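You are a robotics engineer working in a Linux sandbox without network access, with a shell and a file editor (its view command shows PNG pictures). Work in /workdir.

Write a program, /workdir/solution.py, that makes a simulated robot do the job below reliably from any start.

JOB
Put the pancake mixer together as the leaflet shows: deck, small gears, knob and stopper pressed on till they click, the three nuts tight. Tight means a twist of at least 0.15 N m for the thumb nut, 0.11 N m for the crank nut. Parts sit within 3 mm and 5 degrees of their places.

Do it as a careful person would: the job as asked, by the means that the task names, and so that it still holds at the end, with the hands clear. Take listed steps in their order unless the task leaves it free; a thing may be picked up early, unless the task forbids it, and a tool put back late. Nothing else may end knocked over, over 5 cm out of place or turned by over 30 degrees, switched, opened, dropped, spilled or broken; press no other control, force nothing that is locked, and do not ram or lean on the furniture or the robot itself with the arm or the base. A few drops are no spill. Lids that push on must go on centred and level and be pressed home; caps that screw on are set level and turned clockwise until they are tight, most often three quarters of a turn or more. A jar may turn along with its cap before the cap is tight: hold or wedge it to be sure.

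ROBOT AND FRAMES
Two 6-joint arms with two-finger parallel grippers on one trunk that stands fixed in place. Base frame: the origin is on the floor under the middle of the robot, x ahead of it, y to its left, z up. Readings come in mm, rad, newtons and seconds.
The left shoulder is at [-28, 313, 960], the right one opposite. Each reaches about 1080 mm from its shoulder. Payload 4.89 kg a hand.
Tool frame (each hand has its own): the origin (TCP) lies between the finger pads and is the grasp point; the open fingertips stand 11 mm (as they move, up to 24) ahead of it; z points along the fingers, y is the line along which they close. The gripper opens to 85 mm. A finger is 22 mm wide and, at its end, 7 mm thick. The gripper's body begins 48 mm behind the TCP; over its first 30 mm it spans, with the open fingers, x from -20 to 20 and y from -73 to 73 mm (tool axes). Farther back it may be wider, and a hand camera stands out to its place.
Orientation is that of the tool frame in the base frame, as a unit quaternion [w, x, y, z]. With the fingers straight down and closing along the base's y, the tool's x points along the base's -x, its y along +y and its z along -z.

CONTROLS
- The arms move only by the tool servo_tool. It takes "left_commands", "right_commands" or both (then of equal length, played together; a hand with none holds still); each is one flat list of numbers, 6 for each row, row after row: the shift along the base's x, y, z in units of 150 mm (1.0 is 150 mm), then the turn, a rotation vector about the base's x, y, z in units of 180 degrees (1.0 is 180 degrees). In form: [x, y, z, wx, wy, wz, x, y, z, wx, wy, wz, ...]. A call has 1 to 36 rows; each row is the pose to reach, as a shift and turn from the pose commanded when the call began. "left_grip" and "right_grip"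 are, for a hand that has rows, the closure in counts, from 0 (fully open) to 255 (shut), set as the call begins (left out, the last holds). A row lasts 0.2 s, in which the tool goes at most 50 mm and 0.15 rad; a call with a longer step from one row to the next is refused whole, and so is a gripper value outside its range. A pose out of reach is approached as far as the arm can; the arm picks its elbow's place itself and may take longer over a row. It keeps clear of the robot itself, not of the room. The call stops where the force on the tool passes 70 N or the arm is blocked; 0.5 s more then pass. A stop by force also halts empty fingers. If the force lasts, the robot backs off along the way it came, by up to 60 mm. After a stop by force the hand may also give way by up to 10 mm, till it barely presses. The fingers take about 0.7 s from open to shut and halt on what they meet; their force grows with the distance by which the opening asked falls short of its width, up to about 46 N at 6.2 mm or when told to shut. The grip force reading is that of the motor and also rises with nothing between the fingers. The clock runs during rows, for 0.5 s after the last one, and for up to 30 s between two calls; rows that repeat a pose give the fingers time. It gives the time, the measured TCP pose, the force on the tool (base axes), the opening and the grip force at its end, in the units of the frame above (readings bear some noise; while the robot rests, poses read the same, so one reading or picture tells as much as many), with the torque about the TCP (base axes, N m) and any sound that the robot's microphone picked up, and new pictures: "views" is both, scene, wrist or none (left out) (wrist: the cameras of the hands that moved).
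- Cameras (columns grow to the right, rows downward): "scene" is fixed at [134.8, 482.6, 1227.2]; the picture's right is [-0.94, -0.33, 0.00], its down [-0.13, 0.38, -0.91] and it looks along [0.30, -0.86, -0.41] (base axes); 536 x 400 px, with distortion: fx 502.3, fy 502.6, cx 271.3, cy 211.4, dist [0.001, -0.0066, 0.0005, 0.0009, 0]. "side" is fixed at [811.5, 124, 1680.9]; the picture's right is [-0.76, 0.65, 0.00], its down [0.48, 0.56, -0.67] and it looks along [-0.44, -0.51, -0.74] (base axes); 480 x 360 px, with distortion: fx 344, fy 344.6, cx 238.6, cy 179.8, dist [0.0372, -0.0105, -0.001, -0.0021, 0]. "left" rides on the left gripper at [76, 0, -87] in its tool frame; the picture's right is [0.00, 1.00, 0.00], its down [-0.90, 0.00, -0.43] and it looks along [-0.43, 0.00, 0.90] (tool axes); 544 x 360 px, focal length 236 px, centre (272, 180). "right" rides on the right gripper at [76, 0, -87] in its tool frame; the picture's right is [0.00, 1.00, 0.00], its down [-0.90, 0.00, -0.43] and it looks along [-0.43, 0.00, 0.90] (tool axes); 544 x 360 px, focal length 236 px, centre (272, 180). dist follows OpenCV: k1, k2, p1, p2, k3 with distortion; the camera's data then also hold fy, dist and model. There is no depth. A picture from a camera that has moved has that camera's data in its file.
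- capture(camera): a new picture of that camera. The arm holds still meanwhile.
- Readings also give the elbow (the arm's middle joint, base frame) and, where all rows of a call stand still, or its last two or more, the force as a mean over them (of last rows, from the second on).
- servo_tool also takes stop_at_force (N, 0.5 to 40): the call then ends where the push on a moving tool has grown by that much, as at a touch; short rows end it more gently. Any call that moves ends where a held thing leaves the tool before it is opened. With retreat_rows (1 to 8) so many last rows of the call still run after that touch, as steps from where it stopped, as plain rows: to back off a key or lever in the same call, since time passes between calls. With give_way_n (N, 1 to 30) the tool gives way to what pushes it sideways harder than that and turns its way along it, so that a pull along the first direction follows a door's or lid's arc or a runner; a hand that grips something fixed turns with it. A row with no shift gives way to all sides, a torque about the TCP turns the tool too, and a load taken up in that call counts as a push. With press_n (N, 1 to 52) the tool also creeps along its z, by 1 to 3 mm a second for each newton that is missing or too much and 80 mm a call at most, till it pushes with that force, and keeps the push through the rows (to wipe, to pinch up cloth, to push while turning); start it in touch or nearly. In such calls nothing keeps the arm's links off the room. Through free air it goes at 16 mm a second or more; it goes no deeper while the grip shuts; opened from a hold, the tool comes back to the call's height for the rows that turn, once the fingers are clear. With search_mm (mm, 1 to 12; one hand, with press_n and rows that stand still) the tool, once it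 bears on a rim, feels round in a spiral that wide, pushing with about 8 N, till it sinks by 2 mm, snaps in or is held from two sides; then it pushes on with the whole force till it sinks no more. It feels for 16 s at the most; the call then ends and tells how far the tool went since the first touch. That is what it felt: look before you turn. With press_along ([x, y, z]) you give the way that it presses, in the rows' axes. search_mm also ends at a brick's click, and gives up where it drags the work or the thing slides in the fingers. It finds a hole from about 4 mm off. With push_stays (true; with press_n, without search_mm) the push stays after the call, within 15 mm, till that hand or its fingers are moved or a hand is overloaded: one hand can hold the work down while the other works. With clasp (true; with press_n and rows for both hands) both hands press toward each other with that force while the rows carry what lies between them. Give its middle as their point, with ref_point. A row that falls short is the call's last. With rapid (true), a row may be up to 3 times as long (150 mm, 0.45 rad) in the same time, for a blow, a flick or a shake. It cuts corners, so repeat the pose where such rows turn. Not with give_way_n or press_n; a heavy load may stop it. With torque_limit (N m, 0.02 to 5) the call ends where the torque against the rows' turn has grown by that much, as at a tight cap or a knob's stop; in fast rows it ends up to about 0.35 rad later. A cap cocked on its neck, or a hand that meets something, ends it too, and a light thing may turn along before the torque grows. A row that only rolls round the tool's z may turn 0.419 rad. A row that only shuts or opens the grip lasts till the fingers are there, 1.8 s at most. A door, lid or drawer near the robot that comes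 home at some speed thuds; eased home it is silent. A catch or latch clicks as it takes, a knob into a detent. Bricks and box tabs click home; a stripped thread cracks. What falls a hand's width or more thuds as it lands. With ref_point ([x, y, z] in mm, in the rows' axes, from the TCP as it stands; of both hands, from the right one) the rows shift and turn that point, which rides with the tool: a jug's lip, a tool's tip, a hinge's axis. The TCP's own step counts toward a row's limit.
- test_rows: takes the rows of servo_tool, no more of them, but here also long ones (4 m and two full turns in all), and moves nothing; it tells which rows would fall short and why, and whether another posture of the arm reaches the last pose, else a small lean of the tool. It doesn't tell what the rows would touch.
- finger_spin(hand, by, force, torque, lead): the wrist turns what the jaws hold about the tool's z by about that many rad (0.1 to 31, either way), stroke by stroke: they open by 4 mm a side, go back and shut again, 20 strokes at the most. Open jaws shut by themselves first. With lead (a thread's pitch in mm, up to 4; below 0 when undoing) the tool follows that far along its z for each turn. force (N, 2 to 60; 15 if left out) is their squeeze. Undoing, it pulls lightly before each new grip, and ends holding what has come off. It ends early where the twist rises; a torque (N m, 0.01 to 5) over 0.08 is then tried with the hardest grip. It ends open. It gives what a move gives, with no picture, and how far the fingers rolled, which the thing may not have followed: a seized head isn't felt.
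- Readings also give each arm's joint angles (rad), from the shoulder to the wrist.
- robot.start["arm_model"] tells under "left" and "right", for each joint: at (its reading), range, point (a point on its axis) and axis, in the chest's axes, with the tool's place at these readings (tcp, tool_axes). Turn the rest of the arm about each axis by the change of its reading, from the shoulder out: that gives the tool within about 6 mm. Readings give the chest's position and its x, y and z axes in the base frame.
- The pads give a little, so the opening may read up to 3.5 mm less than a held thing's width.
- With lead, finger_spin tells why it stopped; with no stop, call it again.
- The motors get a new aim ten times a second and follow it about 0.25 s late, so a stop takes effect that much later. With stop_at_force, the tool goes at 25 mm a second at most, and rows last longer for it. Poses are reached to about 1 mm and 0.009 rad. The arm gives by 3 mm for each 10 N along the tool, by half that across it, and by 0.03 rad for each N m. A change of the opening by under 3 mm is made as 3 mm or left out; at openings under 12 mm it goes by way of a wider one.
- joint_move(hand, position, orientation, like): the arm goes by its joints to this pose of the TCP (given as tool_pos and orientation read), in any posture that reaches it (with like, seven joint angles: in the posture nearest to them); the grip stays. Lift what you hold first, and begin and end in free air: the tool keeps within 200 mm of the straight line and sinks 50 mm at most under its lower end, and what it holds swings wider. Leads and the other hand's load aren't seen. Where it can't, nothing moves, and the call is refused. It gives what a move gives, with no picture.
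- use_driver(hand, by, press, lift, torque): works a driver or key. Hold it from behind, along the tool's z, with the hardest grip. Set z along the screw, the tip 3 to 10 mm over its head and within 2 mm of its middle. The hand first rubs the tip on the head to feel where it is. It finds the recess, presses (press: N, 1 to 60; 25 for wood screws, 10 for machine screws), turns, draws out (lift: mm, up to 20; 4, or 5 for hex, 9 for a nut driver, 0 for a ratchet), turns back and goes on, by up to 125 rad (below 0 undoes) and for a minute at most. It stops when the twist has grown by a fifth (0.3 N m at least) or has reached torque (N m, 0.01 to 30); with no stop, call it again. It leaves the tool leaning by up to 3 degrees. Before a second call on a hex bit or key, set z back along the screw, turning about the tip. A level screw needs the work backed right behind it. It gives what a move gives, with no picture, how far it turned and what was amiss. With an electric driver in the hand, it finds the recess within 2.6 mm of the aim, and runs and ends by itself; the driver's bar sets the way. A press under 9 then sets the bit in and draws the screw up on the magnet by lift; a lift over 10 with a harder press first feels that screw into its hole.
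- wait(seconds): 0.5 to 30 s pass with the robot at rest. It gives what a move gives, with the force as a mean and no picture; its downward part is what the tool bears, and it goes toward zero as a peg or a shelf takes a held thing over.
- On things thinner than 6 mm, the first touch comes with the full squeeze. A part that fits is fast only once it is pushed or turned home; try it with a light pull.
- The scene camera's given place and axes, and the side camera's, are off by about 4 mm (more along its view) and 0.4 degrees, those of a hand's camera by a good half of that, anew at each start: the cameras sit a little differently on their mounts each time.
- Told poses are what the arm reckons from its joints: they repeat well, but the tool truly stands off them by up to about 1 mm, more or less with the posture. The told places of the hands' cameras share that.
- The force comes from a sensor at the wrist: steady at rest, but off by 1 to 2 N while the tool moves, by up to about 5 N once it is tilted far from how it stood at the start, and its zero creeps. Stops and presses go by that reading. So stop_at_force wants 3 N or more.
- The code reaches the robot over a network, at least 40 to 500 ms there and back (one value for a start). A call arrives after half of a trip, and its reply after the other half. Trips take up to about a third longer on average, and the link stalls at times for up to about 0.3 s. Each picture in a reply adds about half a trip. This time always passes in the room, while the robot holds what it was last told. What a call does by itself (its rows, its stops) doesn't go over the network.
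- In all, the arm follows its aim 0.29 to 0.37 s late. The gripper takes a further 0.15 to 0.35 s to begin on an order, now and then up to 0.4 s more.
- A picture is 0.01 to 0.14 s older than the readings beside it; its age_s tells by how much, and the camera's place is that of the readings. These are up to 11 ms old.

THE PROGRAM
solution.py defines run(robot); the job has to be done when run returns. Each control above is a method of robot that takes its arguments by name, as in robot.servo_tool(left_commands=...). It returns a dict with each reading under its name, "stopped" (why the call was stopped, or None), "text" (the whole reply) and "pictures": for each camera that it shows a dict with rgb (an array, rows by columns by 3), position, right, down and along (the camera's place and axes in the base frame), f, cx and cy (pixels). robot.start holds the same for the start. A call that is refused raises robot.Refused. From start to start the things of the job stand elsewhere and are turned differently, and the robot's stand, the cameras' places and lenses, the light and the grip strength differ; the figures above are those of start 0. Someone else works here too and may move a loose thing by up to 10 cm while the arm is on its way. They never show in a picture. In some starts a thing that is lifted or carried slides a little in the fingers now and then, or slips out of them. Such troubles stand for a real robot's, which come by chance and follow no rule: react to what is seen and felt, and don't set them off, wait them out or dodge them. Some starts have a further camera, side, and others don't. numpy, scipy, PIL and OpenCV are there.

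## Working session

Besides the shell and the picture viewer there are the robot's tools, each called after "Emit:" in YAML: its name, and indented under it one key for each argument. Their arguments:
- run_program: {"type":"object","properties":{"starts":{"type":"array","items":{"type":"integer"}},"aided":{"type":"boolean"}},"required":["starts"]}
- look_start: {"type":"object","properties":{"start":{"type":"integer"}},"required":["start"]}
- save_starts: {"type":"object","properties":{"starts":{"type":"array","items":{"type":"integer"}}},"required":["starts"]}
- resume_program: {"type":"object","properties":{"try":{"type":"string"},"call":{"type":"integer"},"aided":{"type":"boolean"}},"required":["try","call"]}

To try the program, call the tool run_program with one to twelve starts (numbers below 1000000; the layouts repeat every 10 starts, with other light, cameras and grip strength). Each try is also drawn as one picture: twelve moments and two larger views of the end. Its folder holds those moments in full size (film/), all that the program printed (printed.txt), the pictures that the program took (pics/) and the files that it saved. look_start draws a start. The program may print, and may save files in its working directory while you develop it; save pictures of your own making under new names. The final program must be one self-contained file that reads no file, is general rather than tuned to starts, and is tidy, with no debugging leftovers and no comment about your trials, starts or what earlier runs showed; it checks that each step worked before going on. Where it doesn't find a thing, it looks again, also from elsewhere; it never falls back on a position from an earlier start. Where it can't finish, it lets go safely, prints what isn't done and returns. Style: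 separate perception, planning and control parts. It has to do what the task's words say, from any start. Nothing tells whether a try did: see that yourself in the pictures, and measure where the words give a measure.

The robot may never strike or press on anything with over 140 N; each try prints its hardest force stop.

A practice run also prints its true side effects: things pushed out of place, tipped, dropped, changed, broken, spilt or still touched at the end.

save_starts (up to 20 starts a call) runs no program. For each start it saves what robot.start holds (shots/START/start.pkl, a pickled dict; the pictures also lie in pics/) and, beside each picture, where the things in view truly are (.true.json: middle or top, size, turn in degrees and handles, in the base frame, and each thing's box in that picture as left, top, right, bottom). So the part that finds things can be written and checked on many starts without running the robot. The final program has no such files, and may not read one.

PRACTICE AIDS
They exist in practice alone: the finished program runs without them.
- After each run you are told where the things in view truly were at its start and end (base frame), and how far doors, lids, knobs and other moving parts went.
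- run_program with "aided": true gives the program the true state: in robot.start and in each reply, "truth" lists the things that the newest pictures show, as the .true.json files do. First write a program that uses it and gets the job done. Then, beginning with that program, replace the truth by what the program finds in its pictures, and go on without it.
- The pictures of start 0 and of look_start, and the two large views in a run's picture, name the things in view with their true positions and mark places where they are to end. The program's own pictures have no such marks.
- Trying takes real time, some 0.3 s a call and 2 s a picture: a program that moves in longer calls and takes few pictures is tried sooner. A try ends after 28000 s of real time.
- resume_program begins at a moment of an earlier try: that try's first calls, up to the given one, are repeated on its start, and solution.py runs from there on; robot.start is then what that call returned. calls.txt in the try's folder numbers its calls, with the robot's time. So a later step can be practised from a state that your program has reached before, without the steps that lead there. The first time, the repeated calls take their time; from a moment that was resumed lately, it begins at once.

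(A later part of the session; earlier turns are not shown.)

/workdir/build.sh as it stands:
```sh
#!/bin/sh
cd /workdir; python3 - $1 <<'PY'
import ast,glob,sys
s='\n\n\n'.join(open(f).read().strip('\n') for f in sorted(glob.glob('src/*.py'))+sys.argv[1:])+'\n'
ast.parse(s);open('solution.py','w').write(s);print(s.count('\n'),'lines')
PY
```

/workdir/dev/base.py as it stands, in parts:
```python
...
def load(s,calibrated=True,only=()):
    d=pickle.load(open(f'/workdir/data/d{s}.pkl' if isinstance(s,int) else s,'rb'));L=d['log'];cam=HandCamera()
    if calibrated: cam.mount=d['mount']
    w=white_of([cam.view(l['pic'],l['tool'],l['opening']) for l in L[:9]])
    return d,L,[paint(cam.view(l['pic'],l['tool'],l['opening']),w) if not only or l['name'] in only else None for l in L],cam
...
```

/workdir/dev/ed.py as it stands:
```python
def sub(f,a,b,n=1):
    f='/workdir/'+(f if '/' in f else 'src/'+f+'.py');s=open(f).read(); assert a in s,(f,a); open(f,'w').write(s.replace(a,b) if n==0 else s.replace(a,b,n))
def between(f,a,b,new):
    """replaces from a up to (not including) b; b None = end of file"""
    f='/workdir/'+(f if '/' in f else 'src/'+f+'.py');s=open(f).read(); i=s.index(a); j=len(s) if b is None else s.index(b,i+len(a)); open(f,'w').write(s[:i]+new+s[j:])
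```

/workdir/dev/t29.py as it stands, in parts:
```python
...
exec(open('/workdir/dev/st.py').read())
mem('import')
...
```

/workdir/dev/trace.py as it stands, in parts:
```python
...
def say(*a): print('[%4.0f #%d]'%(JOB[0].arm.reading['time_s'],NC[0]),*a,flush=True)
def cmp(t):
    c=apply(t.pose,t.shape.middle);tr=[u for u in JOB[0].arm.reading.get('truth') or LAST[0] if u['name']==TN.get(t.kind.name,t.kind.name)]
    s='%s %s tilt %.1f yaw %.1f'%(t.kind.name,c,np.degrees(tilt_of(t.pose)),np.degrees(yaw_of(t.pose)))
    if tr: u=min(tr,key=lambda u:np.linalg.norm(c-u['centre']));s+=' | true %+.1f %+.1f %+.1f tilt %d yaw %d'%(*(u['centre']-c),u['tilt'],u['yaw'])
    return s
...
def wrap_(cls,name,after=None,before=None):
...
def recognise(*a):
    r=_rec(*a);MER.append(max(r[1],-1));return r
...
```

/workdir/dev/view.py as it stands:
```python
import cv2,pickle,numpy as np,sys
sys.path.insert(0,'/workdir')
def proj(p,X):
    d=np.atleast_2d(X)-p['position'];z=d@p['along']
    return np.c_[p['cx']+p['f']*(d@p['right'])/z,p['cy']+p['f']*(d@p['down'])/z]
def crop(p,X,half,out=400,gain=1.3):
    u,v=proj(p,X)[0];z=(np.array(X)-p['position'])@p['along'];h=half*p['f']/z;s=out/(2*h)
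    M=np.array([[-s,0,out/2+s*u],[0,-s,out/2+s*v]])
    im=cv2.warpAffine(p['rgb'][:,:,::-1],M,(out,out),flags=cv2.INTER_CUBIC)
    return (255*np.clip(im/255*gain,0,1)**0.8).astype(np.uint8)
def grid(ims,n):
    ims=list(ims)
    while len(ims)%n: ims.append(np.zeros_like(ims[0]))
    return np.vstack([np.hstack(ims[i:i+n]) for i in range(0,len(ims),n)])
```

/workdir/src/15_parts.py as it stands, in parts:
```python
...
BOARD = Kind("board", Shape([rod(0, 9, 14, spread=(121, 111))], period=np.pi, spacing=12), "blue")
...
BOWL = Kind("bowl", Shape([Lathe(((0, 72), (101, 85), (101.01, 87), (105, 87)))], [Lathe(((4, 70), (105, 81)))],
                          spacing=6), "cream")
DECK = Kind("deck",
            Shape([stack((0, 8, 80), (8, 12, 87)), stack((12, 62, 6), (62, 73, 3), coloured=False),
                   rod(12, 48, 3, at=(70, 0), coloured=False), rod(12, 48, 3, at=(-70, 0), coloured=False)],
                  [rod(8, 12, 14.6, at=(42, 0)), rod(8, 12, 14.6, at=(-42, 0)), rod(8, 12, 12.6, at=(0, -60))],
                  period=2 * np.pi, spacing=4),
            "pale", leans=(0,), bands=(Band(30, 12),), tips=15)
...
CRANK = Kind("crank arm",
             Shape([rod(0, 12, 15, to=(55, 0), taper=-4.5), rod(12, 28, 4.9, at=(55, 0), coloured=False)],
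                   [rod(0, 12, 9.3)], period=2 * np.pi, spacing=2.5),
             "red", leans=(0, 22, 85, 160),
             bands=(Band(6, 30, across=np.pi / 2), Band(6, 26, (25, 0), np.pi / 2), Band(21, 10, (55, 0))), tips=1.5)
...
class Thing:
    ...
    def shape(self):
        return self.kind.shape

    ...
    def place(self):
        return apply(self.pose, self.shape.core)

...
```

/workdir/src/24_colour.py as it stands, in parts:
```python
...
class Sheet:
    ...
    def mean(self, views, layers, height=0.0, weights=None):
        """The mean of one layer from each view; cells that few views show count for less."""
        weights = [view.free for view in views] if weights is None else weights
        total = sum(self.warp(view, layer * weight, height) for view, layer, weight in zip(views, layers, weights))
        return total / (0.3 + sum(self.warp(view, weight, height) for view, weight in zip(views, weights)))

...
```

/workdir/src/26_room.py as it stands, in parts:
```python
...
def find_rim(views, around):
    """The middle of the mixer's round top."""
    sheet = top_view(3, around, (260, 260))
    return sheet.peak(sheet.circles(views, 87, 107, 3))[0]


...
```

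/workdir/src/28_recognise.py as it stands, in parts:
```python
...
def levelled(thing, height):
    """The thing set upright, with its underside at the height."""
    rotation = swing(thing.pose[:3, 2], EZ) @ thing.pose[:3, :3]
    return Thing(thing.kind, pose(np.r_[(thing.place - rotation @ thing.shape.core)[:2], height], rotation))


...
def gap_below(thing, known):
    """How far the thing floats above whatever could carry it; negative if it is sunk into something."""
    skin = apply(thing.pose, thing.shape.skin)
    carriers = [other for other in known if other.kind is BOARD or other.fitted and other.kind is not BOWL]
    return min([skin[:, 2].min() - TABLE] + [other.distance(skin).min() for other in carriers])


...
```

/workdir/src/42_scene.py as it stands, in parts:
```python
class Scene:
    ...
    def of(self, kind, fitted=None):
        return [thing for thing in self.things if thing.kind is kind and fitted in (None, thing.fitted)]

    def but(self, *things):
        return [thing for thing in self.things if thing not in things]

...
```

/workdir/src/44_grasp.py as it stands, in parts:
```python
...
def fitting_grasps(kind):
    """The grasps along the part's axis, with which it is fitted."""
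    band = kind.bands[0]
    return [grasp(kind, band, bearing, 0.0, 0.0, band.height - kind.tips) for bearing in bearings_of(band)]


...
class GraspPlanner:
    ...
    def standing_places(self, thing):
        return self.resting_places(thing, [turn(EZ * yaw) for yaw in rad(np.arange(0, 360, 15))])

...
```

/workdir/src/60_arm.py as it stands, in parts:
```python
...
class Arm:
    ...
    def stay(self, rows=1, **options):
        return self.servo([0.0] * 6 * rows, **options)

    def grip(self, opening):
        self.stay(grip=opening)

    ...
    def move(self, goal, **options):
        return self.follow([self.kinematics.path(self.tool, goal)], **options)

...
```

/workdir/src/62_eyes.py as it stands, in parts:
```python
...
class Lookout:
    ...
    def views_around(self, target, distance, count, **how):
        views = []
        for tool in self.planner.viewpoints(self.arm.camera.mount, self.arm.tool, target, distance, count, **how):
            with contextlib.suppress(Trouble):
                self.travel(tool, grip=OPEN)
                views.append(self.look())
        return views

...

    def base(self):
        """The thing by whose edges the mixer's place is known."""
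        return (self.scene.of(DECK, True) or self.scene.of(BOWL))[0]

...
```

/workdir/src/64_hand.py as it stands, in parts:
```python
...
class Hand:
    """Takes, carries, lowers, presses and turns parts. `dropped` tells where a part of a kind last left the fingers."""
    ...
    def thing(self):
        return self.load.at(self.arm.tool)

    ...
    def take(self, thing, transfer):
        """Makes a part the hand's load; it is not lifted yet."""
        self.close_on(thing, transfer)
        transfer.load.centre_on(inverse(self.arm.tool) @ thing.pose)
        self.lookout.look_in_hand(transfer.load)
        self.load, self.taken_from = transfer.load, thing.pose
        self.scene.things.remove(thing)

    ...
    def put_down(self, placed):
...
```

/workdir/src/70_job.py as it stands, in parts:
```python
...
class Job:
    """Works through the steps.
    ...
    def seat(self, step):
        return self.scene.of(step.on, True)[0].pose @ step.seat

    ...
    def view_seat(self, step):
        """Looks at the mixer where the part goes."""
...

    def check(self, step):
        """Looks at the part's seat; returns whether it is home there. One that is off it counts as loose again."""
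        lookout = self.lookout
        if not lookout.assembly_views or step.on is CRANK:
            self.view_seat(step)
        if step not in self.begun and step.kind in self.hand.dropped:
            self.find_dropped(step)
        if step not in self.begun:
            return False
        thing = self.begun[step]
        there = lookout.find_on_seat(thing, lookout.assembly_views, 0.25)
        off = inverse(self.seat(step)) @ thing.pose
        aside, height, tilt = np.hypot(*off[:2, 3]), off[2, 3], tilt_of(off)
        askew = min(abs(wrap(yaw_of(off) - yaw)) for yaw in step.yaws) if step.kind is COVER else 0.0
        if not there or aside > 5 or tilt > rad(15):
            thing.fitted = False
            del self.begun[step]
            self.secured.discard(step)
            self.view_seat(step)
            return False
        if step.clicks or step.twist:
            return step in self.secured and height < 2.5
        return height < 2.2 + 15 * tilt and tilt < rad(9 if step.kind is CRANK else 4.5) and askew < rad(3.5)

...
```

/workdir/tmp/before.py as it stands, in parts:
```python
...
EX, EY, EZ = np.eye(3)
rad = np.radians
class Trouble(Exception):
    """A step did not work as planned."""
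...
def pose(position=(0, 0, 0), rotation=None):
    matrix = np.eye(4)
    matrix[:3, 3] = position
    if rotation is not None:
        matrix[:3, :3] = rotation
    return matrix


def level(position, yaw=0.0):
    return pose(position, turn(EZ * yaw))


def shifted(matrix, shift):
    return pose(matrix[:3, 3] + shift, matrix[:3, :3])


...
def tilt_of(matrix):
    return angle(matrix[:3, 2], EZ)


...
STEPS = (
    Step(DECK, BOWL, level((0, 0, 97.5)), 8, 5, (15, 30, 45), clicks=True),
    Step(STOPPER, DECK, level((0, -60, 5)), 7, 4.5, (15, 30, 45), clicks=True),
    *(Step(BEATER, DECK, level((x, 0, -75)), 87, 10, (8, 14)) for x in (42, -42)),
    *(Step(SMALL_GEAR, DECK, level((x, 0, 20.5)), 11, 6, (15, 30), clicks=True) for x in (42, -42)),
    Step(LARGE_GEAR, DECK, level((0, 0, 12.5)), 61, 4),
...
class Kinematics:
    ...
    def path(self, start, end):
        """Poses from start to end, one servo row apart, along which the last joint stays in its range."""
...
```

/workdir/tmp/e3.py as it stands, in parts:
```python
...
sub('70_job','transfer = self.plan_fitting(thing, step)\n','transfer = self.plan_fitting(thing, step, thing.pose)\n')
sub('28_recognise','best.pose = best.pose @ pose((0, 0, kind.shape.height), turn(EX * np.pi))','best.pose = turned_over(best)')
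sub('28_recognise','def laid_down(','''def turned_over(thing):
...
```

```bash
cd /workdir && grep -n "def edge_quality" -A22 src/*.py | cut -d- -f3- | head -30; python3 - <<'E'
import sys; sys.path.insert(0,'dev')
from ed import *
sub('28_recognise','''    carriers = [other for other in known if other.kind is BOARD or other.fitted and other.kind is not BOWL]
''','''    carriers = [other for other in known
                if other.kind is BOARD or other.fitted and (other.kind is not BOWL or thing.kind is DECK)]
''')
sub('62_eyes','''    def base(self):
''','''    def find_on_bowl(self, deck):
        """The deck as it lies on top of the bowl, if it has come down there from where it was last known; or None.

        It is told from the bowl's bare rim by its holes and studs, which fit the views at one turn only.
        """
        scene, bowl = self.scene, self.scene.of(BOWL)[0]
        rim = bowl.pose[2, 3] + BOWL.shape.height
        if deck.place[2] < rim - 30 or np.hypot(*(deck.place - bowl.place)[:2]) > 180:
            return None
        known, presumed = scene.but(deck), levelled(deck, rim)
        scene.things = known + [presumed, Thing(DECK, level(bowl.pose[:3, 3] + BOWL.shape.height * EZ))]
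        views = self.views_around(np.r_[bowl.place[:2], rim], 270, 5, leans=(0, 0.35), skip=scene.of(DECK) + [bowl])
        scene.things = known
        found, _ = recognise(DECK, find_rim(views, bowl.place), views, known, []) if views else (None, 0)
        if found is None:
            return None
        turned = [edge_quality(Thing(DECK, found.pose @ level((0, 0, 0), yaw)), views) for yaw in (-1, 1)]
        if edge_quality(found, views) < max(1.2 * np.mean(turned), 0.3):
            return None
        scene.things.append(found)
        return found

    def base(self):
''')
sub('70_job','''    def check(self, step):
''','''    def uncover_bowl(self, step):
        """Deals with a deck that has dropped onto the bowl: it may stay if it is in the mouth, else it is lifted off."""
        last_known = self.scene.of(DECK)[0] if self.scene.of(DECK) else self.hand.dropped.get(DECK)
        deck = last_known and self.lookout.find_on_bowl(last_known)
        if deck is None:
            return
        if tilt_of(deck.pose) < rad(1.2) and (deck.pose - self.seat(step))[2, 3] < 3.5:
            deck.fitted, self.begun[step] = True, deck
            self.scene.of(BOWL)[0].pose[:2, 3] = deck.pose[:2, 3]
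            return
        goals = self.grasps.standing_places(deck) or [self.hand.taken_from]
        transfer = self.grasps.transfer(deck, fitting_grasps(DECK), goals)
        if transfer is None:
            raise Trouble("there is no room to lift the deck off the bowl")
        self.hand.take(deck, transfer)
        self.hand.put_down(transfer.goal)

    def check(self, step):
''')
sub('70_job','''        lookout = self.lookout
        if not lookout.assembly_views or step.on is CRANK:
            self.view_seat(step)
        if step not in self.begun and step.kind in self.hand.dropped:
''','''        lookout = self.lookout
        if step.kind is DECK and step not in self.begun:
            self.uncover_bowl(step)
        if not lookout.assembly_views or step.on is CRANK:
            self.view_seat(step)
        if step.kind is not DECK and step not in self.begun and step.kind in self.hand.dropped:
''')
E
cat > dev/drop.py <<'E'

# forced drops, for practice only; reads a file, so this build never counts as a final program
exec(open('/workdir/dev/drop_plan.py').read())
import re
START=int((re.findall(r'start(\d+)',os.getcwd()) or [-1])[-1])
print('cwd',os.getcwd(),START)
DROPS=None
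_carry=Hand.carry
_bring=Job.bring
INB=[False]
def bring(s,*a):
    INB[0]=True
    try: return _bring(s,*a)
    finally: INB[0]=False
Job.bring=bring
def carry(s,placed):
    global DROPS
    if DROPS is None:
        bowl=s.scene.of(BOWL)[0].place
        key=START if START in PLANS else min(PLANS,key=lambda k:np.hypot(*(np.array(PLANS[k]['bowl'])-bowl[:2])))
        DROPS={k:list(v) for k,v in PLANS[key].items() if k!='bowl'};say('DROP PLAN',key,DROPS)
    todo=DROPS.get(s.load.kind.name)
    if not(INB[0] and todo): return _carry(s,placed)
    d=todo.pop(0)
    if d is None: return _carry(s,placed)
    base=s.lookout.base().pose if s.load.kind is not DECK else s.scene.row
    _carry(s,shifted(placed,base[:3,:3]@(*d,0)))
    say('FORCED DROP',s.load.kind.name,d,'from',s.thing.pose[:3,3])
    t=s.thing
    s.arm.grip(s.load.band.width+12);s.arm.stay(3);s.arm.move(shifted(s.arm.tool,30*EZ));s.arm.grip(0)
    s.dropped[t.kind],s.load=t,None
    raise Trouble('forced drop')
Hand.carry=carry
wrap_(Lookout,'find_on_bowl',lambda s,r,d:say('on bowl',r and cmp(r)))
_do=Job.do
def do(s,step):
    if STEPS.index(step)>=STOP: raise Trouble('practice ends here')
    return _do(s,step)
Job.do=do
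E
cat > dev/drop_plan.py <<'E'
STOP=1
PLANS={122:dict(bowl=(528,-470),deck=[(0,0)]),127:dict(bowl=(412,-462),deck=[(-30,0),(3,2)]),128:dict(bowl=(484,-484),deck=[(-65,-10),(-150,0)]),129:dict(bowl=(726,-105),deck=[(-100,0),(0,0)])}
E
sed -i 's/python3 - \$1/python3 - $1 $2/' build.sh && ./build.sh dev/trace.py dev/drop.py
python3 - <<'E'
import sys; sys.path.insert(0,'/workdir/dev')
from ed import *
sub('dev/drop.py',"wrap_(Lookout,'find_on_bowl'","""_eq=edge_quality
def edge_quality(*a):
    r=_eq(*a)
    if sys._getframe(1).f_code.co_name=='find_on_bowl' or sys._getframe(2).f_code.co_name=='find_on_bowl' and sys._getframe(1).f_code.co_name=='<listcomp>': say('     q %.2f'%r,cmp(a[0]))
    return r
wrap_(Lookout,'find_on_bowl'""")
E
./build.sh dev/trace.py dev/drop.py
```

```text
src/26_room.py:14:def edge_quality(thing, views, others=()):
    """How well the thing's edges show in the views, from 0 to 1."""
    edges = [(view, *visible_edges(thing, view, others)) for view in views]
    weights = [edge_terms(thing.pose, *entry, 2)[2] for entry in edges if len(entry[1])]
    return np.concatenate(weights + [np.zeros(8)]).mean()


def find_boards(views):
    """The two blue boards."""
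    sheet, boards = top_view(3), []
    blue = sheet.mean(views, [view.layers["blue"] for view in views], 9)
    joined = cv2.morphologyEx(np.uint8(blue > 0.5), cv2.MORPH_OPEN, np.ones((3, 3)))
    _, labels, stats, _ = cv2.connectedComponentsWithStats(cv2.dilate(joined, np.ones((15, 15))))
    for label in 1 + np.argsort(-stats[1:, cv2.CC_STAT_AREA])[:4]:
        middle, size, turned = cv2.minAreaRect(cv2.findNonZero(np.uint8(labels == label) * joined))
        if 210 < min(size) * sheet.step and max(size) * sheet.step < 320:
            guesses = [Thing(BOARD, level(sheet.points(middle), rad(turned + extra))) for extra in (0, 90)]
            fits = [refine(guess, views, reaches=(9, 5, 3), prior=UPRIGHT) for guess in guesses]
            boards.append(max(fits, key=lambda board: edge_quality(board, views)))
    return boards[:2]


def find_bowl(views, boards):
2679 lines
2684 lines
```

Emit:
run_program:
  starts: [122,127,128,129]
  aided: true

```text
start 122: the program ran to its end; ended at 1836 s after 648 calls; force stops 0; side effects: none; picture: runs/029_start122/film.png
truly, at the start (base frame, mm): mixer bowl middle [528.0, -470.0, 792.0], turned -166.0 degrees; wire beater middle [672.0, -833.0, 756.0], turned -89.0 degrees; wire beater middle [551.0, -955.0, 756.0], turned -5.0 degrees; large gear wheel middle [363.0, -284.0, 769.0], turned 55.0 degrees; gear cover middle [402.0, -732.0, 767.0], turned -86.0 degrees; crank arm middle [442.0, -920.0, 758.0], turned 2.0 degrees; gear deck middle [560.0, -136.0, 785.0], turned -93.0 degrees; small gear middle [447.0, -262.0, 755.0], turned -92.0 degrees; small gear middle [382.0, -83.0, 751.0], turned -96.0 degrees; thumb nut middle [605.0, -737.0, 757.0], turned -92.0 degrees; thumb nut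 middle [472.0, -736.0, 757.0], turned 62.0 degrees; crank nut middle [545.0, -718.0, 757.0], turned 41.0 degrees; crank knob middle [503.0, -639.0, 764.0], turned -57.0 degrees; filler stopper middle [512.0, -262.0, 760.0], turned -4.0 degrees; plastic board middle [483.0, -767.0, 762.0], turned -86.0 degrees; plastic board middle [512.0, -155.0, 744.0], turned -96.0 degrees
truly, at the end (base frame, mm): mixer bowl middle [528.0, -470.0, 792.0], turned -166.0 degrees; wire beater middle [672.0, -833.0, 756.0], turned -89.0 degrees; wire beater middle [551.0, -955.0, 756.0], turned -5.0 degrees; large gear wheel middle [363.0, -284.0, 769.0], turned 55.0 degrees; gear cover middle [402.0, -732.0, 767.0], turned -86.0 degrees; crank arm middle [442.0, -920.0, 758.0], turned 2.0 degrees; gear deck middle [528.0, -470.0, 876.0], turned -116.0 degrees; small gear middle [447.0, -262.0, 755.0], turned -92.0 degrees; small gear middle [382.0, -83.0, 751.0], turned -96.0 degrees; thumb nut middle [605.0, -737.0, 757.0], turned -92.0 degrees; thumb nut middle [472.0, -736.0, 757.0], turned 62.0 degrees; crank nut middle [545.0, -718.0, 757.0], turned 41.0 degrees; crank knob middle [503.0, -639.0, 764.0], turned -57.0 degrees; filler stopper middle [512.0, -262.0, 760.0], turned -4.0 degrees; plastic board middle [483.0, -767.0, 762.0], turned -86.0 degrees; leaflet middle [803.0, -498.0, 873.0], turned -96.0 degrees
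0 q 0.07  true -1.2 -1.2 -0.5 tilt 0 yaw -166
[1493 #528]   assembly False 4 moved [0.0, 0.0] 0.0 q 0.15  true +0.8 -2.2 -0.5 tilt 0 yaw -166
[1512 #534]   assembly False 3 moved [0.0, 0.0] 0.0 q 0.05  true +0.8 -2.2 -0.5 tilt 0 yaw -166
[1512 #534]   assembly False 3 moved [0.0, 0.0] 0.0 q 0.05  true +0.8 -2.2 -0.5 tilt 0 yaw -166
[1536 #542]   assembly False 4 moved [0.0, 0.0] 0.0 q 0.20  true -0.2 -0.2 -0.5 tilt 0 yaw -166
Trying again: the mixer was not found.
[1562 #552] on bowl None
[1577 #558]   assembly False 3 moved [0.0, 0.0] 0.0 q 0.12  true -0.2 -0.2 -0.5 tilt 0 yaw -166
[1577 #558]   assembly False 3 moved [0.0, 0.0] 0.0 q 0.12  true -0.2 -0.2 -0.5 tilt 0 yaw -166
[1599 #566]   assembly False 4 moved [0.0, 0.0] 0.0 q 0.17  true -1.2 -1.2 -0.5 tilt 0 yaw -166
[1618 #572]   assembly False 3 moved [0.0, 0.0] 0.0 q 0.07  true -1.2 -1.2 -0.5 tilt 0 yaw -166
[1618 #572]   assembly False 3 moved [0.0, 0.0] 0.0 q 0.07  true -1.2 -1.2 -0.5 tilt 0 yaw -166
[1642 #580]   assembly False 4 moved [0.0, 0.0] 0.0 q 0.16  true +0.8 -2.2 -0.5 tilt 0 yaw -166
[1660 #586]   assembly False 3 moved [0.0, 0.0] 0.0 q 0.06  true +0.8 -2.2 -0.5 tilt 0 yaw -166
[1660 #586]   assembly False 3 moved [0.0, 0.0] 0.0 q 0.06  true +0.8 -2.2 -0.5 tilt 0 yaw -166
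[1684 #594]   assembly False 4 moved [0.0, 0.0] 0.0 q 0.21  true -0.2 -0.2 -0.5 tilt 0 yaw -166
Trying again: the mixer was not found.
[1710 #604] on bowl None
[1725 #610]   assembly False 3 moved [0.0, 0.0] 0.0 q 0.13  true -0.2 -0.2 -0.5 tilt 0 yaw -166
[1725 #610]   assembly False 3 moved [0.0, 0.0] 0.0 q 0.13  true -0.2 -0.2 -0.5 tilt 0 yaw -166
[1748 #618]   assembly False 4 moved [0.0, 0.0] 0.0 q 0.19  true -1.2 -1.2 -0.5 tilt 0 yaw -166
[1766 #624]   assembly False 3 moved [0.0, 0.0] 0.0 q 0.06  true -1.2 -1.2 -0.5 tilt 0 yaw -166
[1766 #624]   assembly False 3 moved [0.0, 0.0] 0.0 q 0.06  true -1.2 -1.2 -0.5 tilt 0 yaw -166
[1790 #632]   assembly False 4 moved [0.0, 0.0] 0.0 q 0.15  true +0.8 -2.2 -0.5 tilt 0 yaw -166
[1808 #638]   assembly False 3 moved [0.0, 0.0] 0.0 q 0.05  true +0.8 -2.2 -0.5 tilt 0 yaw -166
[1808 #638]   assembly False 3 moved [0.0, 0.0] 0.0 q 0.05  true +0.8 -2.2 -0.5 tilt 0 yaw -166
[1833 #646]   assembly False 4 moved [0.0, 0.0] 0.0 q 0.21  true -0.2 -0.2 -0.5 tilt 0 yaw -166
Trying again: the mixer was not found.
Giving up: the deck could not be fitted. Not done: deck, stopper, beater, beater, small gear, small gear, large gear, cover, thumb nut, thumb nut, crank arm, crank nut, knob.

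start 127: the program ran to its end; ended at 1631 s after 650 calls; force stops 0; side effects: none; picture: runs/029_start127/film.png
truly, at the start (base frame, mm): mixer bowl middle [412.0, -462.0, 792.0], turned 132.0 degrees; wire beater middle [482.0, -644.0, 802.0], turned 128.0 degrees; wire beater middle [565.0, -703.0, 802.0], turned 91.0 degrees; large gear wheel middle [315.0, -261.0, 774.0], turned -102.0 degrees; gear cover middle [375.0, -731.0, 767.0], turned -86.0 degrees; crank arm middle [477.0, -815.0, 763.0], turned -86.0 degrees; gear deck middle [499.0, -80.0, 785.0], turned 31.0 degrees; small gear middle [309.0, -192.0, 751.0], turned 0.0 degrees; small gear middle [421.0, -274.0, 755.0], turned 72.0 degrees; thumb nut middle [555.0, -799.0, 757.0], turned -133.0 degrees; thumb nut middle [436.0, -892.0, 757.0], turned -51.0 degrees; crank nut middle [338.0, -912.0, 754.0], turned -8.0 degrees; crank knob middle [462.0, -715.0, 764.0], turned 102.0 degrees; filler stopper middle [526.0, -270.0, 760.0], turned 162.0 degrees; plastic board middle [444.0, -166.0, 744.0], turned -93.0 degrees; plastic board middle [456.0, -766.0, 762.0], turned -86.0 degrees
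truly, at the end (base frame, mm): mixer bowl middle [412.0, -462.0, 792.0], turned 133.0 degrees; wire beater middle [482.0, -644.0, 802.0], turned 128.0 degrees; wire beater middle [565.0, -703.0, 802.0], turned 91.0 degrees; large gear wheel middle [315.0, -261.0, 774.0], turned -102.0 degrees; gear cover middle [375.0, -731.0, 767.0], turned -86.0 degrees; crank arm middle [477.0, -815.0, 763.0], turned -86.0 degrees; gear deck middle [411.0, -441.0, 880.0], turned -61.0 degrees; small gear middle [309.0, -192.0, 751.0], turned 0.0 degrees; small gear middle [421.0, -274.0, 755.0], turned 72.0 degrees; thumb nut middle [555.0, -799.0, 757.0], turned -133.0 degrees; thumb nut middle [436.0, -892.0, 757.0], turned -51.0 degrees; crank nut middle [338.0, -912.0, 754.0], turned -8.0 degrees; crank knob middle [462.0, -715.0, 764.0], turned 102.0 degrees; filler stopper middle [526.0, -270.0, 760.0], turned 162.0 degrees; plastic board middle [456.0, -766.0, 762.0], turned -86.0 degrees
0 q 0.09  true -1.0 -24.4 -0.5 tilt 0 yaw 133
[1327 #530]   assembly False 4 moved [0.0, 0.0] 0.0 q 0.11  true -2.0 -22.4 -0.5 tilt 0 yaw 133
[1345 #536]   assembly False 3 moved [0.0, 0.0] 0.0 q 0.08  true -2.0 -22.4 -0.5 tilt 0 yaw 133
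[1345 #536]   assembly False 3 moved [0.0, 0.0] 0.0 q 0.08  true -2.0 -22.4 -0.5 tilt 0 yaw 133
[1365 #544]   assembly False 4 moved [0.0, 0.0] 0.0 q 0.14  true -3.0 -23.4 -0.5 tilt 0 yaw 133
Trying again: the mixer was not found.
[1388 #554] on bowl None
[1402 #560]   assembly False 3 moved [0.0, 0.0] 0.0 q 0.08  true -3.0 -23.4 -0.5 tilt 0 yaw 133
[1402 #560]   assembly False 3 moved [0.0, 0.0] 0.0 q 0.08  true -3.0 -23.4 -0.5 tilt 0 yaw 133
[1422 #568]   assembly False 4 moved [0.0, 0.0] 0.0 q 0.10  true -1.0 -21.4 -0.5 tilt 0 yaw 133
[1440 #574]   assembly False 3 moved [0.0, 0.0] 0.0 q 0.10  true -1.0 -21.4 -0.5 tilt 0 yaw 133
[1440 #574]   assembly False 3 moved [0.0, 0.0] 0.0 q 0.10  true -1.0 -21.4 -0.5 tilt 0 yaw 133
[1460 #582]   assembly False 4 moved [0.0, 0.0] 0.0 q 0.11  true -2.0 -22.4 -0.5 tilt 0 yaw 133
[1478 #588]   assembly False 3 moved [0.0, 0.0] 0.0 q 0.08  true -2.0 -22.4 -0.5 tilt 0 yaw 133
[1478 #588]   assembly False 3 moved [0.0, 0.0] 0.0 q 0.08  true -2.0 -22.4 -0.5 tilt 0 yaw 133
[1497 #596]   assembly False 4 moved [0.0, 0.0] 0.0 q 0.13  true -3.0 -23.4 -0.5 tilt 0 yaw 133
Trying again: the mixer was not found.
[1520 #606] on bowl None
[1534 #612]   assembly False 3 moved [0.0, 0.0] 0.0 q 0.09  true -3.0 -23.4 -0.5 tilt 0 yaw 133
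[1534 #612]   assembly False 3 moved [0.0, 0.0] 0.0 q 0.09  true -3.0 -23.4 -0.5 tilt 0 yaw 133
[1554 #620]   assembly False 4 moved [0.0, 0.0] 0.0 q 0.13  true -4.0 -21.4 -0.5 tilt 0 yaw 133
[1572 #626]   assembly False 3 moved [0.0, 0.0] 0.0 q 0.09  true -4.0 -21.4 -0.5 tilt 0 yaw 133
[1572 #626]   assembly False 3 moved [0.0, 0.0] 0.0 q 0.09  true -4.0 -21.4 -0.5 tilt 0 yaw 133
[1592 #634]   assembly False 4 moved [0.0, 0.0] 0.0 q 0.12  true -2.0 -22.4 -0.5 tilt 0 yaw 133
[1609 #640]   assembly False 3 moved [0.0, 0.0] 0.0 q 0.08  true -2.0 -22.4 -0.5 tilt 0 yaw 133
[1609 #640]   assembly False 3 moved [0.0, 0.0] 0.0 q 0.08  true -2.0 -22.4 -0.5 tilt 0 yaw 133
[1629 #648]   assembly False 4 moved [0.0, 0.0] 0.0 q 0.13  true -3.0 -23.4 -0.5 tilt 0 yaw 133
Trying again: the mixer was not found.
Giving up: the deck could not be fitted. Not done: deck, stopper, beater, beater, small gear, small gear, large gear, cover, thumb nut, thumb nut, crank arm, crank nut, knob.

start 128: the program ran to its end; ended at 646 s after 293 calls; force stops 0; side effects: none; picture: runs/029_start128/film.png
truly, at the start (base frame, mm): mixer bowl middle [484.0, -484.0, 792.0], turned 97.0 degrees; wire beater middle [599.0, -692.0, 802.0], turned -97.0 degrees; wire beater middle [489.0, -844.0, 802.0], turned -86.0 degrees; large gear wheel middle [424.0, -290.0, 774.0], turned 160.0 degrees; gear cover middle [425.0, -733.0, 767.0], turned -97.0 degrees; crank arm middle [511.0, -913.0, 763.0], turned 167.0 degrees; gear deck middle [532.0, -111.0, 785.0], turned -159.0 degrees; small gear middle [496.0, -280.0, 755.0], turned 100.0 degrees; small gear middle [335.0, -142.0, 746.0], turned 38.0 degrees; thumb nut middle [512.0, -771.0, 757.0], turned 26.0 degrees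; thumb nut middle [594.0, -895.0, 757.0], turned -169.0 degrees; crank nut middle [366.0, -891.0, 757.0], turned -163.0 degrees; crank knob middle [544.0, -822.0, 764.0], turned 25.0 degrees; filler stopper middle [593.0, -342.0, 756.0], turned -177.0 degrees; plastic board middle [483.0, -191.0, 744.0], turned -93.0 degrees; leaflet middle [800.0, -448.0, 873.0], turned -86.0 degrees
truly, at the end (base frame, mm): mixer bowl middle [484.0, -484.0, 792.0], turned 97.0 degrees; wire beater middle [599.0, -692.0, 802.0], turned -97.0 degrees; wire beater middle [489.0, -844.0, 802.0], turned -86.0 degrees; large gear wheel middle [401.0, -268.0, 774.0], turned 166.0 degrees; gear cover middle [425.0, -733.0, 767.0], turned -97.0 degrees; crank arm middle [511.0, -913.0, 763.0], turned 167.0 degrees; gear deck middle [490.0, -334.0, 829.0], turned 112.0 degrees; small gear middle [507.0, -235.0, 755.0], turned 86.0 degrees; small gear middle [335.0, -142.0, 746.0], turned 38.0 degrees; thumb nut middle [512.0, -771.0, 757.0], turned 26.0 degrees; thumb nut middle [594.0, -895.0, 757.0], turned -169.0 degrees; crank nut middle [366.0, -891.0, 757.0], turned -163.0 degrees; crank knob middle [544.0, -822.0, 764.0], turned 25.0 degrees; filler stopper middle [593.0, -342.0, 756.0], turned -176.0 degrees; plastic board middle [483.0, -191.0, 744.0], turned -93.0 degrees; leaflet middle [800.0, -448.0, 873.0], turned -86.0 degrees
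cwd /workdir/runs/029_start128 128
[  96 #50] stock [('deck', 0), ('cover', 0), ('large gear', 0), ('crank arm', 0), ('beater', 0), ('beater', 0), ('knob', 0), ('stopper', 37), ('small gear', 0), ('small gear', 0), ('thumb nut', 0), ('thumb nut', 0), ('crank nut', 0)] mount [-1.6 -1.5  2. ]
[  96 #50] on bowl None
[ 140 #56]   assembly False 3 moved [0.0, 0.0] 0.0 q 0.17  true +3.1 -3.4 -0.5 tilt 0 yaw 97
[ 140 #56]   assembly True 3 moved [2.8, -2.1] -21.0 q 0.39  true +0.4 -1.3 -0.5 tilt 0 yaw 97
[ 140 #56] ADVANCE deck (resume call 57)
[ 155 #62] inspect True deck [ 531.9 -110.8  785.3] tilt 0.0 yaw -159.3 | true +0.1 -0.2 -0.3 tilt 0 yaw -159 merits [115.6]
[ 155 #62] take deck band 0 pitch 0 off 0 depth 15.0 open 26 goal [ 483.7 -482.7  837.5] tilt 0
[ 167 #67]     take {} [ 531.8 -110.6  787.8] roll -0.28 F [ 0.2 -0.5 -0.1] tq -0.010 op 11.6  
[ 168 #68] DROP PLAN 128 {'deck': [(-65, -10), (-150, 0)]}
[ 174 #70] FORCED DROP deck (-65, -10) from [ 479.  -417.   897.7]
[ 179 #74]     bring {} [ 478.9 -416.8  966.1] roll 0.58 F [-0.1 -0.4 -0.4] tq 0.000 op 0.0  
Trying again: forced drop.
[ 201 #84] on bowl None
[ 215 #90]   assembly True 3 moved [-0.3, 0.1] -6.0 q 0.40  true +0.7 -1.4 -0.5 tilt 0 yaw 97
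[ 215 #90] ADVANCE deck (resume call 91)
[ 345 #147] inspect False deck [ 502.3 -366.6  776.5] tilt 0.0 yaw 117.8 | true -12.3 +32.6 +52.5 tilt 42 yaw 112 merits [ -11.9 -100.    13.9   24.6]
Trying again: no deck was found.
[ 366 #157] on bowl None
[ 378 #163]   assembly False 3 moved [0.0, 0.0] 0.0 q 0.33  true +0.7 -1.4 -0.5 tilt 0 yaw 97
[ 378 #163]   assembly True 3 moved [0.3, -0.1] 39.0 q 0.34  true +0.4 -1.3 -0.5 tilt 0 yaw 97
[ 378 #163] ADVANCE deck (resume call 164)
[ 495 #219] inspect False deck [ 502.  -368.   776.5] tilt 0.0 yaw 121.8 | true -12.0 +34.0 +52.5 tilt 42 yaw 112 merits [24.8  4.8 13.6 21.4]
Trying again: no deck was found.
[ 515 #229] on bowl None
[ 528 #235]   assembly False 3 moved [0.0, 0.0] 0.0 q 0.31  true +0.4 -1.3 -0.5 tilt 0 yaw 97
[ 528 #235]   assembly True 3 moved [-0.2, 0.2] 59.9 q 0.33  true +0.6 -1.4 -0.5 tilt 0 yaw 97
[ 528 #235] ADVANCE deck (resume call 236)
[ 644 #291] inspect False deck [ 501.5 -367.4  776.5] tilt 0.0 yaw 117.2 | true -11.5 +33.4 +52.5 tilt 42 yaw 112 merits [-11.6   3.6  13.8  24.6]
Trying again: no deck was found.
Giving up: the deck could not be fitted. Not done: deck, stopper, beater, beater, small gear, small gear, large gear, cover, thumb nut, thumb nut, crank arm, crank nut, knob.

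start 129: the program ran to its end; ended at 696 s after 293 calls; force stops 0; side effects: none; picture: runs/029_start129/film.png
truly, at the start (base frame, mm): mixer bowl middle [726.0, -105.0, 792.0], turned -31.0 degrees; wire beater middle [948.0, -408.0, 802.0], turned -79.0 degrees; wire beater middle [995.0, -173.0, 793.0], turned 85.0 degrees; large gear wheel middle [704.0, 119.0, 769.0], turned 154.0 degrees; gear cover middle [813.0, -320.0, 767.0], turned 108.0 degrees; crank arm middle [1076.0, -327.0, 763.0], turned 124.0 degrees; gear deck middle [484.0, 211.0, 785.0], turned -149.0 degrees; small gear middle [348.0, 84.0, 751.0], turned -114.0 degrees; small gear middle [601.0, 16.0, 755.0], turned -124.0 degrees; thumb nut middle [937.0, -482.0, 757.0], turned -117.0 degrees; thumb nut middle [969.0, -287.0, 757.0], turned -14.0 degrees; crank nut middle [1017.0, -393.0, 757.0], turned -40.0 degrees; crank knob middle [901.0, -441.0, 764.0], turned 19.0 degrees; filler stopper middle [496.0, 16.0, 760.0], turned -166.0 degrees; plastic board middle [523.0, 98.0, 744.0], turned -45.0 degrees; leaflet middle [894.0, 136.0, 873.0], turned -46.0 degrees
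truly, at the end (base frame, mm): mixer bowl middle [726.0, -105.0, 792.0], turned -32.0 degrees; wire beater middle [948.0, -408.0, 802.0], turned -79.0 degrees; wire beater middle [995.0, -173.0, 793.0], turned 85.0 degrees; large gear wheel middle [704.0, 119.0, 769.0], turned 154.0 degrees; gear cover middle [813.0, -320.0, 767.0], turned 108.0 degrees; crank arm middle [1076.0, -327.0, 763.0], turned 124.0 degrees; gear deck middle [636.0, -17.0, 831.0], turned 176.0 degrees; small gear middle [348.0, 84.0, 751.0], turned -114.0 degrees; small gear middle [601.0, 16.0, 755.0], turned -124.0 degrees; thumb nut middle [937.0, -482.0, 757.0], turned -117.0 degrees; thumb nut middle [969.0, -287.0, 757.0], turned -14.0 degrees; crank nut middle [1017.0, -393.0, 757.0], turned -40.0 degrees; crank knob middle [901.0, -441.0, 764.0], turned 19.0 degrees; filler stopper middle [496.0, 16.0, 760.0], turned -166.0 degrees
aw -31
[ 147 #56]   assembly True 3 moved [-0.5, 0.2] 56.9 q 0.35  true +0.6 +0.1 -0.5 tilt 0 yaw -31
[ 147 #56] ADVANCE deck (resume call 57)
[ 163 #62] inspect True deck [484.  211.3 785.1] tilt 0.0 yaw -149.2 | true +0.0 -0.3 -0.1 tilt 0 yaw -149 merits [108.6]
[ 163 #63] take deck band 0 pitch 0 off 0 depth 15.0 open 26 goal [ 725.4 -105.1  837.5] tilt 0
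[ 177 #68]     take {} [483.7 210.7 787.5] roll -0.25 F [0.7 0.1 0.6] tq -0.020 op 12.1  
[ 178 #69] DROP PLAN 129 {'deck': [(-100, 0), (0, 0)]}
[ 184 #71] FORCED DROP deck (-100, 0) from [655.1 -33.9 897.3]
[ 190 #75]     bring {} [654.  -34.  966.3] roll 0.18 F [ 0.7  0.6 -0.1] tq -0.030 op 0.0  
Trying again: forced drop.
[ 212 #85] on bowl None
[ 226 #91]   assembly False 3 moved [0.0, 0.0] 0.0 q 0.26  true +0.6 +0.1 -0.5 tilt 0 yaw -32
[ 226 #91]   assembly False 3 moved [0.0, 0.0] 0.0 q 0.26  true +0.6 +0.1 -0.5 tilt 0 yaw -32
[ 245 #99]   assembly True 4 moved [2.4, -1.1] 114.0 q 0.34  true +0.3 +0.2 -0.5 tilt 0 yaw -32
[ 263 #105]   assembly False 3 moved [0.0, 0.0] 0.0 q 0.41  true +0.3 +0.2 -0.5 tilt 0 yaw -32
[ 263 #105]   assembly True 3 moved [-0.2, 0.1] -57.1 q 0.40  true +0.4 +0.1 -0.5 tilt 0 yaw -32
[ 263 #105] ADVANCE deck (resume call 106)
Trying again: no deck was found.
[ 385 #157] on bowl None
[ 399 #163]   assembly False 3 moved [0.0, 0.0] 0.0 q 0.27  true +0.4 +0.1 -0.5 tilt 0 yaw -32
[ 399 #163]   assembly False 3 moved [0.0, 0.0] 0.0 q 0.27  true +0.4 +0.1 -0.5 tilt 0 yaw -32
[ 418 #171]   assembly True 4 moved [2.1, -1.2] 33.0 q 0.37  true +0.3 +0.3 -0.5 tilt 0 yaw -32
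[ 435 #177]   assembly True 3 moved [0.0, 0.0] -6.1 q 0.42  true +0.3 +0.2 -0.5 tilt 0 yaw -32
[ 435 #177] ADVANCE deck (resume call 178)
Trying again: no deck was found.
[ 553 #229] on bowl None
[ 568 #235]   assembly False 3 moved [0.0, 0.0] 0.0 q 0.26  true +0.3 +0.2 -0.5 tilt 0 yaw -32
[ 568 #235]   assembly False 3 moved [0.0, 0.0] 0.0 q 0.26  true +0.3 +0.2 -0.5 tilt 0 yaw -32
[ 586 #243]   assembly True 4 moved [2.1, -0.8] 6.0 q 0.35  true +0.2 +0.1 -0.5 tilt 0 yaw -32
[ 603 #249]   assembly False 3 moved [0.0, 0.0] 0.0 q 0.37  true +0.2 +0.1 -0.5 tilt 0 yaw -32
[ 603 #249]   assembly True 3 moved [-0.1, -0.0] -36.1 q 0.38  true +0.3 +0.1 -0.5 tilt 0 yaw -32
[ 603 #249] ADVANCE deck (resume call 250)
Trying again: no deck was found.
Giving up: the deck could not be fitted. Not done: deck, stopper, beater, beater, small gear, small gear, large gear, cover, thumb nut, thumb nut, crank arm, crank nut, knob.
```

```bash
cd /workdir && cp keep/solution_027.py solution.py; cat dev/rl.py; cat dev/base.py | head -50; for s in 122 127; do grep -n -m12 -A0 "DROP\|on bowl\| q 0.* deck\|slipped" runs/029_start$s/printed.txt | cut -c1-200; done
```

```text
exec(open('/workdir/dev/base.py').read())
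KN={k.name:k for k in NAMES.values()};TN={v.name:k for k,v in NAMES.items()};KN.update({'board':BOARD,'cup':CUP})
def rview(l):
    cam=HandCamera();cam.mount=l['mount'];return cam.view(dict(rgb=cv2.imdecode(l['png'],1),f=l['f'],cx=l['cx'],cy=l['cy']),l['tool'],l['opening'])
def rlog(run):
    d=pickle.load(open(f'/workdir/runs/{run}/log.pkl','rb'));L=d['log']
    vs=[paint(rview(l),d['white']) for l in L[:9]];bd=Backdrop(vs,d['row'],d['leaflet'])
    return d,L,lambda l:bd.mark(paint(rview(l),d['white']))
def things_of(l): return [Thing(KN[n],p.copy(),f) for n,p,f in l['things']]
import sys,pickle,glob,time;sys.path.insert(0,'/workdir/dev')
import view as V
for f in sorted(glob.glob('/workdir/src/*.py')): exec(compile(open(f).read(),f,'exec'))
np.set_printoptions(precision=2,suppress=True,linewidth=170)
NAMES={'mixer bowl':BOWL,'gear deck':DECK,'filler stopper':STOPPER,'wire beater':BEATER,'small gear':SMALL_GEAR,'large gear wheel':LARGE_GEAR,'gear cover':COVER,'thumb nut':THUMB_NUT,'crank arm':CRANK,'crank nut':CRANK_NUT,'crank knob':KNOB}
def load(s,calibrated=True,only=()):
    d=pickle.load(open(f'/workdir/data/d{s}.pkl' if isinstance(s,int) else s,'rb'));L=d['log'];cam=HandCamera()
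    if calibrated: cam.mount=d['mount']
    w=white_of([cam.view(l['pic'],l['tool'],l['opening']) for l in L[:9]])
    return d,L,[paint(cam.view(l['pic'],l['tool'],l['opening']),w) if not only or l['name'] in only else None for l in L],cam
def draw(things,v,c,half,out=330,img=None):
    u=v.project(c);s=out/(2*half*v.focal/v.depth(c))
    src=v.image[:,:,::-1]/(v.floor*4.6) if img is None else np.dstack([img]*3)
    im=cv2.warpAffine(src,np.array([[s,0,out/2-s*u[0]],[0,s,out/2-s*u[1]]]),(out,out),flags=cv2.INTER_CUBIC)
    im=(255*np.clip(im,0,1)**.7).astype(np.uint8)
    for t in things:
        p=visible_edges(t,v)[0]
        for q in (v.project(apply(t.pose,p)) if len(p) else []): cv2.circle(im,tuple(np.int32(np.clip(((q-u)*s+out/2)*8,-1e6,1e6))),7,(0,255,255),-1,cv2.LINE_AA,3)
    return im
3:[ 115 #50] on bowl None
--
9:[ 190 #68] DROP PLAN 122 {'deck': [(0, 0)]}
10:[ 197 #70] FORCED DROP deck (0, 0) from [ 528.2 -469.8  897.1]
--
13:[ 228 #84] on bowl None
--
24:[ 377 #136] on bowl None
--
35:[ 524 #188] on bowl None
--
46:[ 672 #240] on bowl None
--
57:[ 820 #292] on bowl None
--
68:[ 968 #344] on bowl None
--
79:[1117 #396] on bowl None
--
90:[1265 #448] on bowl None
--
101:[1413 #500] on bowl None
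3:[  96 #50] on bowl None
--
9:[ 171 #70] DROP PLAN 127 {'deck': [(-30, 0), (3, 2)]}
10:[ 178 #72] FORCED DROP deck (-30, 0) from [ 411.1 -432.3  897.3]
--
13:[ 204 #86] on bowl None
--
24:[ 336 #138] on bowl None
--
35:[ 468 #190] on bowl None
--
46:[ 599 #242] on bowl None
--
57:[ 730 #294] on bowl None
--
68:[ 862 #346] on bowl None
--
79:[ 993 #398] on bowl None
--
90:[1125 #450] on bowl None
--
101:[1256 #502] on bowl None
```

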